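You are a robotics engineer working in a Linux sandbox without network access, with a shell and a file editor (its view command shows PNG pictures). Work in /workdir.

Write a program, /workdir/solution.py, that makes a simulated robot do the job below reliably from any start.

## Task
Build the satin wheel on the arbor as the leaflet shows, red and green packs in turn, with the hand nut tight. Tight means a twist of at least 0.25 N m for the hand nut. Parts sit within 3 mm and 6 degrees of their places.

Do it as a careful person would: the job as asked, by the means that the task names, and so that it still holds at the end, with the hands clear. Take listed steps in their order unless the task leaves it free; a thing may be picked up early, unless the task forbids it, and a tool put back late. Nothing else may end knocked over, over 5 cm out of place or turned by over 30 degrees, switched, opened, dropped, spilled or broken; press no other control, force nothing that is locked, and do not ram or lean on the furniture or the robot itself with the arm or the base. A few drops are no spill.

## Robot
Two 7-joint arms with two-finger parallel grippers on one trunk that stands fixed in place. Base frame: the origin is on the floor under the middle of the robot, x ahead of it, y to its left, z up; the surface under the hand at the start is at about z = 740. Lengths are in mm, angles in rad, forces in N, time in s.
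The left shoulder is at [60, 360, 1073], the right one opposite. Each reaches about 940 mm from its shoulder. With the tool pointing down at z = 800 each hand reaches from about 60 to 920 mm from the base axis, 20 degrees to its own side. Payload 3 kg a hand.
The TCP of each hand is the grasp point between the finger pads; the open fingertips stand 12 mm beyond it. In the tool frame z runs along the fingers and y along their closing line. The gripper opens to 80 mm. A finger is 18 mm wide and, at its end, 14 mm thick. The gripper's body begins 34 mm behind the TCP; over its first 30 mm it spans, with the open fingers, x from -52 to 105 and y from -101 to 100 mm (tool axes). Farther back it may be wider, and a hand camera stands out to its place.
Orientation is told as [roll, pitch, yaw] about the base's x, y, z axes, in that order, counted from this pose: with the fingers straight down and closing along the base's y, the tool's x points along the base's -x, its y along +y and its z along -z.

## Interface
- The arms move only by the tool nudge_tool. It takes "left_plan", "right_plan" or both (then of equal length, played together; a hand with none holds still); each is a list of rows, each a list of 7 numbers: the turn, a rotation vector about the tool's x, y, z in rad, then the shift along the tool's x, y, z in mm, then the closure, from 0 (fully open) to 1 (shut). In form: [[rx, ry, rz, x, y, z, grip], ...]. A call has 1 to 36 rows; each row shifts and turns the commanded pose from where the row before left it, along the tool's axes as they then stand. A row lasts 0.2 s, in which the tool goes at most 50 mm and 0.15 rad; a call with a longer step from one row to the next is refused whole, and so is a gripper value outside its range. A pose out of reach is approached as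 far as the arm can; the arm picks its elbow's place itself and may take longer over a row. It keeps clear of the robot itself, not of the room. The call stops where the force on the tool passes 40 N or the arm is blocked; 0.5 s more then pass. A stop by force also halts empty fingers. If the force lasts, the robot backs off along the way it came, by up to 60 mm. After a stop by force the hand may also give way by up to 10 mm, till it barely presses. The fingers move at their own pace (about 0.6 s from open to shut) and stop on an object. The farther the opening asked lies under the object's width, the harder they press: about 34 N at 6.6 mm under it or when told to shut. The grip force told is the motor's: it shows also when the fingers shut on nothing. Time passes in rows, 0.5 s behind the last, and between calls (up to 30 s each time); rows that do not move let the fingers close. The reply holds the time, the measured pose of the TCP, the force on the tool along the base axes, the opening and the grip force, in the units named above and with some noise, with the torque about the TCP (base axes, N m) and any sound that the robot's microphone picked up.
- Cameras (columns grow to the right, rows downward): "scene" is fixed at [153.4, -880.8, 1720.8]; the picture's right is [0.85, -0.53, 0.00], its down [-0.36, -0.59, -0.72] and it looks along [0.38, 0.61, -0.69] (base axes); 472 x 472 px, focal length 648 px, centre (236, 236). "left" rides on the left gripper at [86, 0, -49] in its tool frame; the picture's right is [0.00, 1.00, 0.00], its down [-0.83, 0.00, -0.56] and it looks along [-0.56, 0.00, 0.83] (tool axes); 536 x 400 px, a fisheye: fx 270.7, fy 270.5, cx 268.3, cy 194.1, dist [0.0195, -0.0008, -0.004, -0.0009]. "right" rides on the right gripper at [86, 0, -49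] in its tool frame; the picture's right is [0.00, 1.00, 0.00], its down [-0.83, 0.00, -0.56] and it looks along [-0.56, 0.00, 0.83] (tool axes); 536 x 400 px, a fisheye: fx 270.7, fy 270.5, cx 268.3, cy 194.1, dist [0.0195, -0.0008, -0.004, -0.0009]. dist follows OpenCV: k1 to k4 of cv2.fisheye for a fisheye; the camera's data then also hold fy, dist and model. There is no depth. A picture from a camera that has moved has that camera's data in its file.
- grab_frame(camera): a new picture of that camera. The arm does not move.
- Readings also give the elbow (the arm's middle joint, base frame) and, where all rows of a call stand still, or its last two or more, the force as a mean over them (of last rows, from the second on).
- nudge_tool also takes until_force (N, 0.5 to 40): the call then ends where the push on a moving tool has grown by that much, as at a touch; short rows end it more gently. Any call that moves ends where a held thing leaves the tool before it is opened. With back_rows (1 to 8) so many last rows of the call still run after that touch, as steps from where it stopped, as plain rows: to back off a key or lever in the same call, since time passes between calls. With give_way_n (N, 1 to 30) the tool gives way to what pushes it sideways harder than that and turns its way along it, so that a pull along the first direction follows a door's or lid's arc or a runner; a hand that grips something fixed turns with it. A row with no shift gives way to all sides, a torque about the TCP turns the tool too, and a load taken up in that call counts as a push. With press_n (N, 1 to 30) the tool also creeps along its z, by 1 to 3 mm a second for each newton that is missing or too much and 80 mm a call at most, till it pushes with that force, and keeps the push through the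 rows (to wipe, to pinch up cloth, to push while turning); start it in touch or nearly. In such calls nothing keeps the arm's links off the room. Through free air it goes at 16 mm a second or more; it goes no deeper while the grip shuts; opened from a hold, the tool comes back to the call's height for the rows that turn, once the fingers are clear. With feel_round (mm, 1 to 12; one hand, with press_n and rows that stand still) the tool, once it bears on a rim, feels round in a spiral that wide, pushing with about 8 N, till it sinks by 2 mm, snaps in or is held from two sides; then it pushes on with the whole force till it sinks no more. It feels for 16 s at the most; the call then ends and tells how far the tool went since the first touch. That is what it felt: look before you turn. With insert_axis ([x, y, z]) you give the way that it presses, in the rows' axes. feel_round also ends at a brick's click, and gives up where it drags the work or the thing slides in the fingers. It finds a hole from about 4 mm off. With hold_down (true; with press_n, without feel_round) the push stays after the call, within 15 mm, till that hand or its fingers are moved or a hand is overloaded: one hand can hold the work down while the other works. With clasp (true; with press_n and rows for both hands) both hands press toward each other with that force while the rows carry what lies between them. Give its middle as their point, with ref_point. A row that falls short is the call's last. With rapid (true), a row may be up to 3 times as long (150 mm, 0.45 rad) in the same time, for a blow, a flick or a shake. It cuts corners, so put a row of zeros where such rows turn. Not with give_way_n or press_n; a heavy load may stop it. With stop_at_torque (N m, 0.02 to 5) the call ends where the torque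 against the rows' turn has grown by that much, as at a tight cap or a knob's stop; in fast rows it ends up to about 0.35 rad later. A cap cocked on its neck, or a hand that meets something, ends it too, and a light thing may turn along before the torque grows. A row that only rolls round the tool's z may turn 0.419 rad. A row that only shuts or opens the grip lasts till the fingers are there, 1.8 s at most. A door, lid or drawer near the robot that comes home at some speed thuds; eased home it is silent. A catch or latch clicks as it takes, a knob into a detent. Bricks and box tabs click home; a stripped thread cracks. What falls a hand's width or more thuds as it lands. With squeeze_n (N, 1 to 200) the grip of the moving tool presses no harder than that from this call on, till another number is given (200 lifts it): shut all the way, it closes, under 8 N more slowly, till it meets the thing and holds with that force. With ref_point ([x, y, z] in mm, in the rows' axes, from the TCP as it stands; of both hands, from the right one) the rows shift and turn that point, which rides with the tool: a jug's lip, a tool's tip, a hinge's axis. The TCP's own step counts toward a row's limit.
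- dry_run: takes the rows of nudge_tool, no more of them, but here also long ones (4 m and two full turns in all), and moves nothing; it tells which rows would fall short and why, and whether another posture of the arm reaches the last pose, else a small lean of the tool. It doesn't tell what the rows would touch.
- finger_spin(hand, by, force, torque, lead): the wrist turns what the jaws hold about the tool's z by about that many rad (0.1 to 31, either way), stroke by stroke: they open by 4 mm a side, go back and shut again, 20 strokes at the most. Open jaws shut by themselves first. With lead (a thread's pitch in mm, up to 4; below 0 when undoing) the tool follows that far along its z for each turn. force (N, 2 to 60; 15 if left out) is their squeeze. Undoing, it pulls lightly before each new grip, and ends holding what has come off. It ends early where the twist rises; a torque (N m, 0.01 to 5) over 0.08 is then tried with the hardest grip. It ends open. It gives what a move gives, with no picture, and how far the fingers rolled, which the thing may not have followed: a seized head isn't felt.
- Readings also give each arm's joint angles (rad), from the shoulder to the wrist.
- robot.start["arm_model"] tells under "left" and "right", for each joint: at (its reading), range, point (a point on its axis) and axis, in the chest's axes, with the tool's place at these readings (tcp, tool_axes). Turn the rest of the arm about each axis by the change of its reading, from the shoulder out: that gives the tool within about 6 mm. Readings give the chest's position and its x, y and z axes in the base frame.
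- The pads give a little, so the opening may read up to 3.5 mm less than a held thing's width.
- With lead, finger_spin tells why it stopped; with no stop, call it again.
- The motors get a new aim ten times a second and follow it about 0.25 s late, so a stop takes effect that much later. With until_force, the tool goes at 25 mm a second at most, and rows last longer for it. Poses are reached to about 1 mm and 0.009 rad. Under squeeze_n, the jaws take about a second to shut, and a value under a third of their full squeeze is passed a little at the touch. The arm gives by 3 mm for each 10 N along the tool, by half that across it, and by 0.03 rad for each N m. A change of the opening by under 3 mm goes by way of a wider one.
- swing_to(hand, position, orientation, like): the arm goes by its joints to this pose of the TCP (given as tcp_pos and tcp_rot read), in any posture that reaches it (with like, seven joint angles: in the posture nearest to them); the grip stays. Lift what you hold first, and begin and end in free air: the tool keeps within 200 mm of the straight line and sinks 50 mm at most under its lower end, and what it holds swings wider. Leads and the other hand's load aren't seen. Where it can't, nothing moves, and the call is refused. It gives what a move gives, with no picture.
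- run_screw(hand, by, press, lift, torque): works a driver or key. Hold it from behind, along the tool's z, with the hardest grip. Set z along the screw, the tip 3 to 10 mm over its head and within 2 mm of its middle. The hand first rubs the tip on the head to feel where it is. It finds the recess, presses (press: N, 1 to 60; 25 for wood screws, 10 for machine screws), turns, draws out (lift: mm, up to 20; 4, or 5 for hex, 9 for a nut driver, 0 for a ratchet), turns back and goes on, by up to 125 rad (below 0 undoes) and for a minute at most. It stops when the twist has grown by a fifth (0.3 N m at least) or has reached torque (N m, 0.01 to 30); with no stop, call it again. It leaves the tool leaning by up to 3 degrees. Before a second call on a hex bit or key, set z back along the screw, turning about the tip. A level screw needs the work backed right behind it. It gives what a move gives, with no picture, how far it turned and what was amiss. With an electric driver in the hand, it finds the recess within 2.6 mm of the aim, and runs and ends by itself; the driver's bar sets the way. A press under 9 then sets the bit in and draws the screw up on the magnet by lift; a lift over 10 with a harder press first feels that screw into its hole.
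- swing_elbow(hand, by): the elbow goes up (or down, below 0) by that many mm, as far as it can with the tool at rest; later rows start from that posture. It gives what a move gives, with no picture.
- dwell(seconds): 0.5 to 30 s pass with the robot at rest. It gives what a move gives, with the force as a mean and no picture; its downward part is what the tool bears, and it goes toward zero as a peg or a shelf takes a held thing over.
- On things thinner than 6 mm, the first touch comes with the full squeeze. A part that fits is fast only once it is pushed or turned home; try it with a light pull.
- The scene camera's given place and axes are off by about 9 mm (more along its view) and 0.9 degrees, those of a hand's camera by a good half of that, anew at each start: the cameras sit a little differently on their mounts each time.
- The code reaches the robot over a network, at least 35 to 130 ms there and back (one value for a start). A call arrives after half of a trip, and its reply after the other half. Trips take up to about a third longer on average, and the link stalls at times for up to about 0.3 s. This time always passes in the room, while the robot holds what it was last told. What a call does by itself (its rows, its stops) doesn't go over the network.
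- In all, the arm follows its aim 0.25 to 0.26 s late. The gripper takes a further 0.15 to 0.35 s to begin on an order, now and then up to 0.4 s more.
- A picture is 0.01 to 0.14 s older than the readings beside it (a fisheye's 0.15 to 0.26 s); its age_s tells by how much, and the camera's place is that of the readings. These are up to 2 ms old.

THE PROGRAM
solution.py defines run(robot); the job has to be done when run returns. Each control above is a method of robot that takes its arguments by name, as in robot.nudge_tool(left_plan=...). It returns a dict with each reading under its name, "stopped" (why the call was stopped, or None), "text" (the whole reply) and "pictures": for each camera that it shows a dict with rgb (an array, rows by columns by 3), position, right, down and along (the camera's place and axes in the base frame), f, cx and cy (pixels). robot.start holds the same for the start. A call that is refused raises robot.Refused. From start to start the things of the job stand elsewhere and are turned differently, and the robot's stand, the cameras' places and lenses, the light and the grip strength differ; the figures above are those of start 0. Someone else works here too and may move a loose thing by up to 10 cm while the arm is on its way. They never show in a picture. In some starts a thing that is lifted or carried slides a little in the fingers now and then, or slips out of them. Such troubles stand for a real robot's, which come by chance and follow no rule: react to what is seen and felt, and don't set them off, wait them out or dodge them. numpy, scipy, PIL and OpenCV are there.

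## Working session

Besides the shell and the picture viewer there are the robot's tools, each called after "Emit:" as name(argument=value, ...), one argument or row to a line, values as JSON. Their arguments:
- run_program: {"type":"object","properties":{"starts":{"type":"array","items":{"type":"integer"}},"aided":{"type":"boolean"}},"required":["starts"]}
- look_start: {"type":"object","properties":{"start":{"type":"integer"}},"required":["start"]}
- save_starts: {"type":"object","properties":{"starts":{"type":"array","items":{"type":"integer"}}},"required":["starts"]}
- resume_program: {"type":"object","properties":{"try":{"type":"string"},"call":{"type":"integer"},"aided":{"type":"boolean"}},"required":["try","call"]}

Start 0 reads:
clock: 0.0
left_tcp_pos: [598.7, 224.2, 1072.2]
left_tcp_rot: [0.0, 0.0, 0.0]
left_wrist_force: [-0.1, -1.4, 0.6]
left_moment: [0.03, -0.04, 0.03]
left_grip_width: 80.0
left_gripper_force: 0.0
left_joint angles: [0.159, 0.024, 0.089, 2.037, -0.002, 1.08, 0.248]
left_elbow: [146.4, 338.9, 1389.6]
right_tcp_pos: [633.1, -247.7, 1143.0]
right_tcp_rot: [0.0, 0.0, 0.0]
right_wrist_force: [0.1, -0.9, 0.7]
right_moment: [0.02, 0.01, 0.01]
right_grip_width: 80.0
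right_gripper_force: 0.1
right_joint angles: [0.106, 0.07, 0.091, 1.794, -0.007, 1.276, 0.197]
right_elbow: [164.9, -344.7, 1381.8]
chest position: [-0.2, -0.0, 1073.1]
chest axes: [[1.0, 0.0, 0.0], [0.0, 1.0, 0.0], [0.0, 0.0, 1.0]]
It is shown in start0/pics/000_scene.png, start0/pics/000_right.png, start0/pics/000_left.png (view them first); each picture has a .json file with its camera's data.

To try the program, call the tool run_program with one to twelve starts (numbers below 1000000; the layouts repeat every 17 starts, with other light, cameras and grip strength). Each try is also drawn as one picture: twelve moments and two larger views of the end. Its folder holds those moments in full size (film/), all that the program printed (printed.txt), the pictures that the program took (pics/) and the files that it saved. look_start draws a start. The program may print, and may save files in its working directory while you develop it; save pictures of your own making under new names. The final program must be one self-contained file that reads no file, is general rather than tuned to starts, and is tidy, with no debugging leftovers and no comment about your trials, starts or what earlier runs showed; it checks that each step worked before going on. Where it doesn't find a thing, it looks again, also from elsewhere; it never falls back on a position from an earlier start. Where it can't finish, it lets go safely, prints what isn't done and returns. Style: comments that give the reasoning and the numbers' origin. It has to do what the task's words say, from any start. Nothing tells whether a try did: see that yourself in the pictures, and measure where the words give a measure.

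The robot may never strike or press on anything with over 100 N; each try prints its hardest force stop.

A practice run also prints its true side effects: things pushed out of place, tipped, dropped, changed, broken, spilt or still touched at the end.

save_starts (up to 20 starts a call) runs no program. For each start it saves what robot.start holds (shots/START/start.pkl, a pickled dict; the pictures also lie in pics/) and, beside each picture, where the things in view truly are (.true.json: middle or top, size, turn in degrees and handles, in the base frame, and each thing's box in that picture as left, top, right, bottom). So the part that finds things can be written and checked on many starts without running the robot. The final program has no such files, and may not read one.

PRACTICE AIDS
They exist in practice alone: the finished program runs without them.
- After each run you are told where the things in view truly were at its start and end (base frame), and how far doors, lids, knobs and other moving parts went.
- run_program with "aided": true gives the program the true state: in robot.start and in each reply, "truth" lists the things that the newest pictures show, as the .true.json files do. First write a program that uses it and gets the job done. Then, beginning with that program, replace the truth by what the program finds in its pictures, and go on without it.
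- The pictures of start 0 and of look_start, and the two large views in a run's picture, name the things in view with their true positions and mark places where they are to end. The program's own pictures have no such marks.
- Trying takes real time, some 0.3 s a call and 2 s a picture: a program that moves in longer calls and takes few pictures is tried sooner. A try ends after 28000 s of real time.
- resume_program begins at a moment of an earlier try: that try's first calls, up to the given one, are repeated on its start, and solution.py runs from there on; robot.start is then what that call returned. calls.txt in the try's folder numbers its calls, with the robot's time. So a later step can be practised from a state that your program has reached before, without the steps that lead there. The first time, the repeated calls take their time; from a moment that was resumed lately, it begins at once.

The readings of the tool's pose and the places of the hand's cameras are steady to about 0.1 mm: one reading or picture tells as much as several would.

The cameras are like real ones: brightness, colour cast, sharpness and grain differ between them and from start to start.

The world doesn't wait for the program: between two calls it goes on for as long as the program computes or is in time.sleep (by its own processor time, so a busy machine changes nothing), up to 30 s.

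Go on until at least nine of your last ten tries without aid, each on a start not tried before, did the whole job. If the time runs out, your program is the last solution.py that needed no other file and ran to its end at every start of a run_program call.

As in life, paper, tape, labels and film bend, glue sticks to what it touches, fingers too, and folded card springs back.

```bash
cd /workdir; ls -laR . | head -50; cat start0/pics/*.json; nproc; python3 -c "import cv2, scipy, numpy; print(cv2.__version__, scipy.__version__, numpy.__version__)"
```

```text
.:
total 16
drwxr-xr-x  4 agent agent 4096 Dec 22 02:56 .
drwxr-xr-x 22 root  root  4096 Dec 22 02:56 ..
drwxr-xr-x  2 agent agent 4096 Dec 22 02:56 pics
drwxr-xr-x  3 agent agent 4096 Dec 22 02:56 start0

./pics:
total 8
drwxr-xr-x 2 agent agent 4096 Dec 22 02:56 .
drwxr-xr-x 4 agent agent 4096 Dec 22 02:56 ..

./start0:
total 12
drwxr-xr-x 3 agent agent 4096 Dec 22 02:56 .
drwxr-xr-x 4 agent agent 4096 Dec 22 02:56 ..
drwxr-xr-x 2 agent agent 4096 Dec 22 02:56 pics

./start0/pics:
total 864
drwxr-xr-x 2 agent agent   4096 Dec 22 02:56 .
drwxr-xr-x 3 agent agent   4096 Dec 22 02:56 ..
-rw-r--r-- 1 agent agent    272 Jan  1  1970 000_left.json
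-rw-r--r-- 1 agent agent 273770 Jan  1  1970 000_left.png
-rw-r--r-- 1 agent agent    269 Jan  1  1970 000_right.json
-rw-r--r-- 1 agent agent 273248 Jan  1  1970 000_right.png
-rw-r--r-- 1 agent agent    196 Jan  1  1970 000_scene.json
-rw-r--r-- 1 agent agent 313809 Jan  1  1970 000_scene.png
{"position": [513.3, 223.7, 1120.9], "right": [0.0004, 1.0, -0.0001], "down": [0.8262, -0.0003, 0.5633], "along": [0.5633, -0.0002, -0.8262], "f": 270.7, "cx": 268.3, "cy": 194.1, "fy": 270.5, "dist": [0.0195, -0.0008, -0.004, -0.0009], "model": "fisheye", "age_s": 0.196}{"position": [546.8, -247.7, 1192.6], "right": [0.0, 1.0, -0.0003], "down": [0.8262, 0.0001, 0.5634], "along": [0.5634, -0.0002, -0.8262], "f": 270.7, "cx": 268.3, "cy": 194.1, "fy": 270.5, "dist": [0.0195, -0.0008, -0.004, -0.0009], "model": "fisheye", "age_s": 0.175}{"position": [153.4, -880.8, 1720.8], "right": [0.8492, -0.528, 0.0], "down": [-0.3647, -0.5865, -0.7233], "along": [0.3819, 0.6142, -0.6906], "f": 648.4, "cx": 236.0, "cy": 236.0, "age_s": 0.101}2
4.12.0 1.16.1 2.3.5
```

View /workdir/start0/pics/000_scene.png

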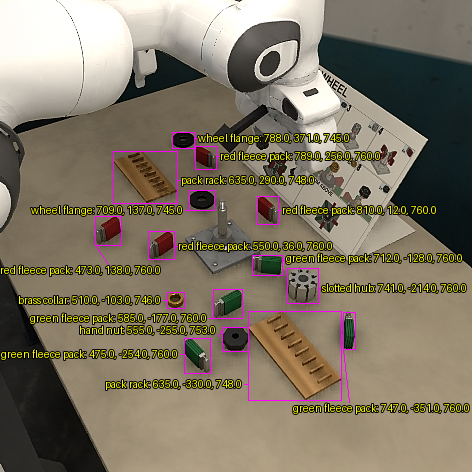

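View /workdir/start0/pics/000_right.png

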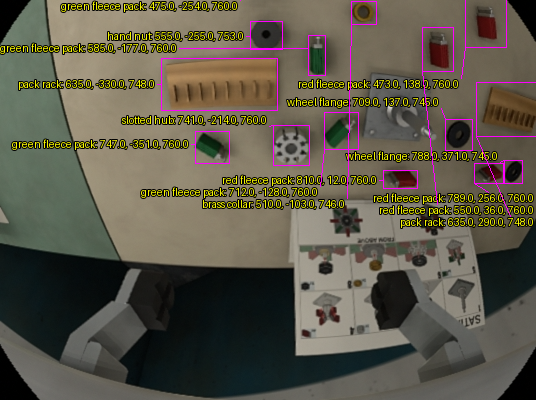

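View /workdir/start0/pics/000_left.png

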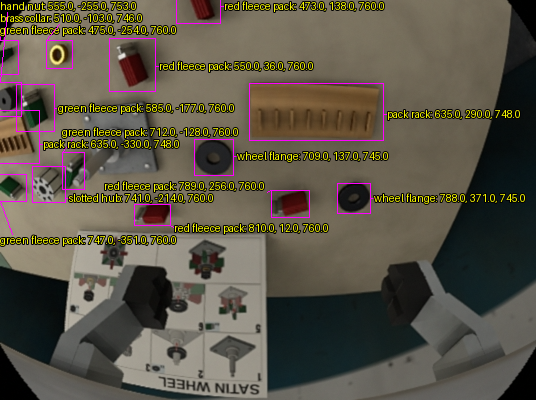

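Emit:
save_starts(
  starts=[0,1,2,3,4,5,6,7,8,9,10,11,12,13,14,15,16],
)

```text
shots/0: start.pkl, pics/000_scene.true.json, pics/000_right.true.json, pics/000_left.true.json
shots/1: start.pkl, pics/000_scene.true.json, pics/000_right.true.json, pics/000_left.true.json
shots/2: start.pkl, pics/000_scene.true.json, pics/000_right.true.json, pics/000_left.true.json
shots/3: start.pkl, pics/000_scene.true.json, pics/000_right.true.json, pics/000_left.true.json
shots/4: start.pkl, pics/000_scene.true.json, pics/000_right.true.json, pics/000_left.true.json
shots/5: start.pkl, pics/000_scene.true.json, pics/000_right.true.json, pics/000_left.true.json
shots/6: start.pkl, pics/000_scene.true.json, pics/000_right.true.json, pics/000_left.true.json
shots/7: start.pkl, pics/000_scene.true.json, pics/000_right.true.json, pics/000_left.true.json
shots/8: start.pkl, pics/000_scene.true.json, pics/000_right.true.json, pics/000_left.true.json
shots/9: start.pkl, pics/000_scene.true.json, pics/000_right.true.json, pics/000_left.true.json
shots/10: start.pkl, pics/000_scene.true.json, pics/000_right.true.json, pics/000_left.true.json
shots/11: start.pkl, pics/000_scene.true.json, pics/000_right.true.json, pics/000_left.true.json
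shots/12: start.pkl, pics/000_scene.true.json, pics/000_right.true.json, pics/000_left.true.json
shots/13: start.pkl, pics/000_scene.true.json, pics/000_right.true.json, pics/000_left.true.json
shots/14: start.pkl, pics/000_scene.true.json, pics/000_right.true.json, pics/000_left.true.json
shots/15: start.pkl, pics/000_scene.true.json, pics/000_right.true.json, pics/000_left.true.json
shots/16: start.pkl, pics/000_scene.true.json, pics/000_right.true.json, pics/000_left.true.json
```

Emit:
look_start(
  start=1,
)

```text
clock: 0.0
left_tcp_pos: [579.2, 178.0, 1155.6]
left_tcp_rot: [0.0, 0.0, 0.0]
left_wrist_force: [0.8, -0.3, 0.2]
left_moment: [0.02, 0.01, 0.0]
left_grip_width: 79.9
left_gripper_force: 0.0
left_joint angles: [0.248, -0.038, 0.089, 1.894, 0.003, 1.285, 0.335]
left_elbow: [125.4, 335.5, 1391.4]
right_tcp_pos: [550.4, -323.3, 1082.9]
right_tcp_rot: [0.0, 0.0, 0.0]
right_wrist_force: [0.1, 0.5, -0.6]
right_moment: [-0.03, 0.02, -0.02]
right_grip_width: 80.1
right_gripper_force: 0.0
right_joint angles: [0.003, -0.175, 0.068, 2.238, 0.014, 1.079, 0.065]
right_elbow: [89.7, -354.8, 1399.1]
chest position: [-0.2, -0.0, 1073.1]
chest axes: [[1.0, 0.0, 0.0], [0.0, 1.0, 0.0], [0.0, 0.0, 1.0]]
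pictures: runs/002_start1/pics/000_scene.png, runs/002_start1/pics/000_right.png, runs/002_start1/pics/000_left.png
```

```bash
cd /workdir; ls -R shots/0 runs; python3 -c "
import json
for c in ['scene','left']:
    d=json.load(open(f'shots/0/pics/000_{c}.true.json'))
    print(type(d))
    for t in (d if isinstance(d,list) else d.items()): print(t)
import pickle
s=pickle.load(open('shots/0/start.pkl','rb'))
for k,v in s.items():
    if k!='pictures': print(k,v)
print({k:{a:(b if a!='rgb' else b.shape) for a,b in v.items()} for k,v in s['pictures'].items()})
"
```

```text
runs:
002_start1

runs/002_start1:
pics

runs/002_start1/pics:
000_left.json
000_left.png
000_right.json
000_right.png
000_scene.json
000_scene.png

shots/0:
pics
start.pkl

shots/0/pics:
000_left.json
000_left.png
000_left.true.json
000_right.json
000_right.png
000_right.true.json
000_scene.json
000_scene.png
000_scene.true.json
<class 'dict'>
('time_s', 0.0)
('things', [{'name': 'wheel flange', 'centre': [788.0, 371.0, 745.0], 'size': [58.0, 58.0, 10.0], 'yaw': 77.0, 'tilt': 0, 'foot_top_z': [740.0, 750.0], 'box': [172, 132, 194, 148]}, {'name': 'wheel flange', 'centre': [709.0, 137.0, 745.0], 'size': [58.0, 58.0, 10.0], 'yaw': 99.0, 'tilt': 0, 'foot_top_z': [740.0, 750.0], 'box': [189, 190, 214, 210]}, {'name': 'slotted hub', 'centre': [741.0, -214.0, 760.0], 'size': [58.0, 58.0, 40.0], 'yaw': -109.0, 'tilt': 0, 'foot_top_z': [740.0, 780.0], 'box': [287, 268, 318, 303]}, {'name': 'red fleece pack', 'centre': [789.0, 256.0, 760.0], 'size': [60.0, 16.0, 39.0], 'yaw': 108.0, 'tilt': 0, 'foot_top_z': [740.0, 779.0], 'box': [195, 146, 216, 169]}, {'name': 'red fleece pack', 'centre': [473.0, 138.0, 760.0], 'size': [60.0, 16.0, 39.0], 'yaw': 17.0, 'tilt': 0, 'foot_top_z': [740.0, 779.0], 'box': [95, 216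, 121, 245]}, {'name': 'red fleece pack', 'centre': [550.0, 36.0, 760.0], 'size': [60.0, 16.0, 39.0], 'yaw': 14.0, 'tilt': 0, 'foot_top_z': [740.0, 779.0], 'box': [148, 231, 174, 259]}, {'name': 'red fleece pack', 'centre': [810.0, 12.0, 760.0], 'size': [60.0, 16.0, 39.0], 'yaw': 94.0, 'tilt': 0, 'foot_top_z': [740.0, 779.0], 'box': [257, 196, 278, 224]}, {'name': 'green fleece pack', 'centre': [712.0, -128.0, 760.0], 'size': [60.0, 16.0, 39.0], 'yaw': -38.0, 'tilt': 0, 'foot_top_z': [740.0, 779.0], 'box': [252, 255, 282, 275]}, {'name': 'green fleece pack', 'centre': [475.0, -254.0, 760.0], 'size': [60.0, 16.0, 39.0], 'yaw': 98.0, 'tilt': 0, 'foot_top_z': [740.0, 779.0], 'box': [184, 338, 210, 373]}, {'name': 'green fleece pack', 'centre': [585.0, -177.0, 760.0], 'size': [60.0, 16.0, 39.0], 'yaw': 3.0, 'tilt': 0, 'foot_top_z': [740.0, 779.0], 'box': [213, 289, 242, 318]}, {'name': 'green fleece pack', 'centre': [747.0, -351.0, 760.0], 'size': [60.0, 16.0, 39.0], 'yaw': -125.0, 'tilt': 0, 'foot_top_z': [740.0, 779.0], 'box': [343, 312, 355, 349]}, {'name': 'brass collar', 'centre': [510.0, -103.0, 746.0], 'size': [32.0, 32.0, 12.0], 'yaw': -57.0, 'tilt': 0, 'foot_top_z': [740.0, 752.0], 'box': [167, 292, 184, 308]}, {'name': 'hand nut', 'centre': [555.0, -255.0, 753.0], 'size': [48.0, 42.0, 26.0], 'yaw': 89.0, 'tilt': 0, 'foot_top_z': [740.0, 766.0], 'box': [222, 327, 248, 351]}, {'name': 'pack rack', 'centre': [635.0, 290.0, 748.0], 'size': [184.0, 80.0, 17.0], 'yaw': -90.0, 'tilt': 0, 'foot_top_z': [740.0, 757.0], 'box': [113, 151, 177, 203]}, {'name': 'pack rack', 'centre': [635.0, -330.0, 748.0], 'size': [184.0, 80.0, 17.0], 'yaw': -90.0, 'tilt': 0, 'foot_top_z': [740.0, 757.0], 'box': [248, 311, 341, 400]}])
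<class 'dict'>
('time_s', 0.0)
('things', [{'name': 'wheel flange', 'centre': [788.0, 371.0, 745.0], 'size': [58.0, 58.0, 10.0], 'yaw': 77.0, 'tilt': 0, 'foot_top_z': [740.0, 750.0], 'box': [337, 183, 370, 213]}, {'name': 'wheel flange', 'centre': [709.0, 137.0, 745.0], 'size': [58.0, 58.0, 10.0], 'yaw': 99.0, 'tilt': 0, 'foot_top_z': [740.0, 750.0], 'box': [194, 139, 233, 175]}, {'name': 'slotted hub', 'centre': [741.0, -214.0, 760.0], 'size': [58.0, 58.0, 40.0], 'yaw': -109.0, 'tilt': 0, 'foot_top_z': [740.0, 780.0], 'box': [32, 166, 65, 202]}, {'name': 'red fleece pack', 'centre': [789.0, 256.0, 760.0], 'size': [60.0, 16.0, 39.0], 'yaw': 108.0, 'tilt': 0, 'foot_top_z': [740.0, 779.0], 'box': [271, 190, 309, 217]}, {'name': 'red fleece pack', 'centre': [473.0, 138.0, 760.0], 'size': [60.0, 16.0, 39.0], 'yaw': 17.0, 'tilt': 0, 'foot_top_z': [740.0, 779.0], 'box': [176, -30, 220, 23]}, {'name': 'red fleece pack', 'centre': [550.0, 36.0, 760.0], 'size': [60.0, 16.0, 39.0], 'yaw': 14.0, 'tilt': 0, 'foot_top_z': [740.0, 779.0], 'box': [109, 38, 155, 91]}, {'name': 'red fleece pack', 'centre': [810.0, 12.0, 760.0], 'size': [60.0, 16.0, 39.0], 'yaw': 94.0, 'tilt': 0, 'foot_top_z': [740.0, 779.0], 'box': [134, 204, 170, 225]}, {'name': 'green fleece pack', 'centre': [712.0, -128.0, 760.0], 'size': [60.0, 16.0, 39.0], 'yaw': -38.0, 'tilt': 0, 'foot_top_z': [740.0, 779.0], 'box': [62, 152, 84, 189]}, {'name': 'green fleece pack', 'centre': [475.0, -254.0, 760.0], 'size': [60.0, 16.0, 39.0], 'yaw': 98.0, 'tilt': 0, 'foot_top_z': [740.0, 779.0], 'box': [-20, 40, 18, 74]}, {'name': 'green fleece pack', 'centre': [585.0, -177.0, 760.0], 'size': [60.0, 16.0, 39.0], 'yaw': 3.0, 'tilt': 0, 'foot_top_z': [740.0, 779.0], 'box': [16, 84, 54, 131]}, {'name': 'green fleece pack', 'centre':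 [747.0, -351.0, 760.0], 'size': [60.0, 16.0, 39.0], 'yaw': -125.0, 'tilt': 0, 'foot_top_z': [740.0, 779.0], 'box': [-2, 174, 26, 201]}, {'name': 'brass collar', 'centre': [510.0, -103.0, 746.0], 'size': [32.0, 32.0, 12.0], 'yaw': -57.0, 'tilt': 0, 'foot_top_z': [740.0, 752.0], 'box': [46, 40, 72, 68]}, {'name': 'hand nut', 'centre': [555.0, -255.0, 753.0], 'size': [48.0, 42.0, 26.0], 'yaw': 89.0, 'tilt': 0, 'foot_top_z': [740.0, 766.0], 'box': [-7, 82, 21, 116]}, {'name': 'pack rack', 'centre': [635.0, 290.0, 748.0], 'size': [184.0, 80.0, 17.0], 'yaw': -90.0, 'tilt': 0, 'foot_top_z': [740.0, 757.0], 'box': [249, 83, 383, 140]}, {'name': 'pack rack', 'centre': [635.0, -330.0, 748.0], 'size': [184.0, 80.0, 17.0], 'yaw': -90.0, 'tilt': 0, 'foot_top_z': [740.0, 757.0], 'box': [-26, 110, 39, 163]}])
stopped None
text clock: 0.0
left_tcp_pos: [598.7, 224.2, 1072.2]
left_tcp_rot: [0.0, 0.0, 0.0]
left_wrist_force: [-0.1, -1.4, 0.6]
left_moment: [0.03, -0.04, 0.03]
left_grip_width: 80.0
left_gripper_force: 0.0
left_joint angles: [0.159, 0.024, 0.089, 2.037, -0.002, 1.08, 0.248]
left_elbow: [146.4, 338.9, 1389.6]
right_tcp_pos: [633.1, -247.7, 1143.0]
right_tcp_rot: [0.0, 0.0, 0.0]
right_wrist_force: [0.1, -0.9, 0.7]
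right_moment: [0.02, 0.01, 0.01]
right_grip_width: 80.0
right_gripper_force: 0.1
right_joint angles: [0.106, 0.07, 0.091, 1.794, -0.007, 1.276, 0.197]
right_elbow: [164.9, -344.7, 1381.8]
chest position: [-0.2, -0.0, 1073.1]
chest axes: [[1.0, 0.0, 0.0], [0.0, 1.0, 0.0], [0.0, 0.0, 1.0]]
clock 0.0
left_tcp_pos [598.7, 224.2, 1072.2]
left_tcp_rot [0.0, 0.0, 0.0]
left_wrist_force [-0.1, -1.4, 0.6]
left_moment [0.03, -0.04, 0.03]
left_grip_width 80.0
left_gripper_force 0.0
left_joint angles [0.159, 0.024, 0.089, 2.037, -0.002, 1.08, 0.248]
left_elbow [146.4, 338.9, 1389.6]
right_tcp_pos [633.1, -247.7, 1143.0]
right_tcp_rot [0.0, 0.0, 0.0]
right_wrist_force [0.1, -0.9, 0.7]
right_moment [0.02, 0.01, 0.01]
right_grip_width 80.0
right_gripper_force 0.1
right_joint angles [0.106, 0.07, 0.091, 1.794, -0.007, 1.276, 0.197]
right_elbow [164.9, -344.7, 1381.8]
chest position [-0.2, -0.0, 1073.1]
chest axes [[1.0, 0.0, 0.0], [0.0, 1.0, 0.0], [0.0, 0.0, 1.0]]
arm_model {'left': {'at': [0.15865, 0.02374, 0.08866, 2.03697, -0.00244, 1.08088, 0.24836], 'range': [[-2.86234, 2.86234], [-1.72788, 1.72788], [-2.86234, 2.86234], [0.10472, 3.03687], [-2.86234, 2.86234], [-0.57596, 3.12414], [-3.64774, 2.07694]], 'point': [[60.0, 360.0, 0.0], [60.0, 360.0, 0.0], [67.4, 358.8, 315.9], [147.4, 338.6, 314.0], [513.5, 246.0, 206.1], [513.5, 246.0, 206.1], [598.8, 224.3, 99.1]], 'axis': [[0.0, 0.0, -1.0], [0.158, 0.9874, 0.0], [-0.0235, 0.0038, -0.9997], [0.2448, 0.9696, -0.0021], [-0.8553, 0.2169, 0.4705], [0.2459, 0.9693, 0.0], [0.0, 0.0, 1.0]], 'slides': [False, False, False, False, False, False, False], 'tcp': [598.8, 224.3, -0.9], 'tool_axes': [[-1.0, 0.0001, 0.0], [0.0001, 1.0, 0.0], [0.0, 0.0, -1.0]]}, 'right': {'at': [0.10612, 0.07051, 0.09006, 1.79472, -0.00663, 1.27653, 0.19792], 'range':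 [[-2.86234, 2.86234], [-1.72788, 1.72788], [-2.86234, 2.86234], [0.10472, 3.03687], [-2.86234, 2.86234], [-0.57596, 3.12414], [-3.64774, 2.07694]], 'point': [[60.0, -360.0, 0.0], [60.0, -360.0, 0.0], [82.1, -357.6, 315.2], [162.8, -341.6, 309.4], [546.7, -265.1, 277.1], [546.7, -265.1, 277.1], [633.0, -247.8, 170.1]], 'axis': [[0.0, 0.0, 1.0], [-0.106, 0.9944, 0.0], [0.07, 0.0075, 0.9975], [-0.1948, 0.9808, 0.0063], [0.9383, 0.1883, -0.2899], [-0.1967, 0.9805, 0.0], [0.0001, 0.0, -1.0]], 'slides': [False, False, False, False, False, False, False], 'tcp': [633.0, -247.8, 70.1], 'tool_axes': [[-1.0, 0.0, -0.0001], [0.0, 1.0, 0.0], [0.0001, 0.0, -1.0]]}}
{'scene': {'position': array([ 153.4, -880.8, 1720.8]), 'right': array([ 0.8492, -0.528 ,  0.    ]), 'down': array([-0.3647, -0.5865, -0.7233]), 'along': array([ 0.3819,  0.6142, -0.6906]), 'f': 648.4, 'cx': 236.0, 'cy': 236.0, 'age_s': 0.101, 'rgb': (472, 472, 3)}, 'right': {'position': array([ 546.8, -247.7, 1192.6]), 'right': array([ 0.e+00,  1.e+00, -3.e-04]), 'down': array([8.262e-01, 1.000e-04, 5.634e-01]), 'along': array([ 5.634e-01, -2.000e-04, -8.262e-01]), 'f': 270.7, 'cx': 268.3, 'cy': 194.1, 'fy': 270.5, 'dist': array([ 0.0195, -0.0008, -0.004 , -0.0009]), 'model': 'fisheye', 'age_s': 0.175, 'rgb': (400, 536, 3)}, 'left': {'position': array([ 513.3,  223.7, 1120.9]), 'right': array([ 4.e-04,  1.e+00, -1.e-04]), 'down': array([ 8.262e-01, -3.000e-04,  5.633e-01]), 'along': array([ 5.633e-01, -2.000e-04, -8.262e-01]), 'f': 270.7, 'cx': 268.3, 'cy': 194.1, 'fy': 270.5, 'dist': array([ 0.0195, -0.0008, -0.004 , -0.0009]), 'model': 'fisheye', 'age_s': 0.196, 'rgb': (400, 536, 3)}}
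```

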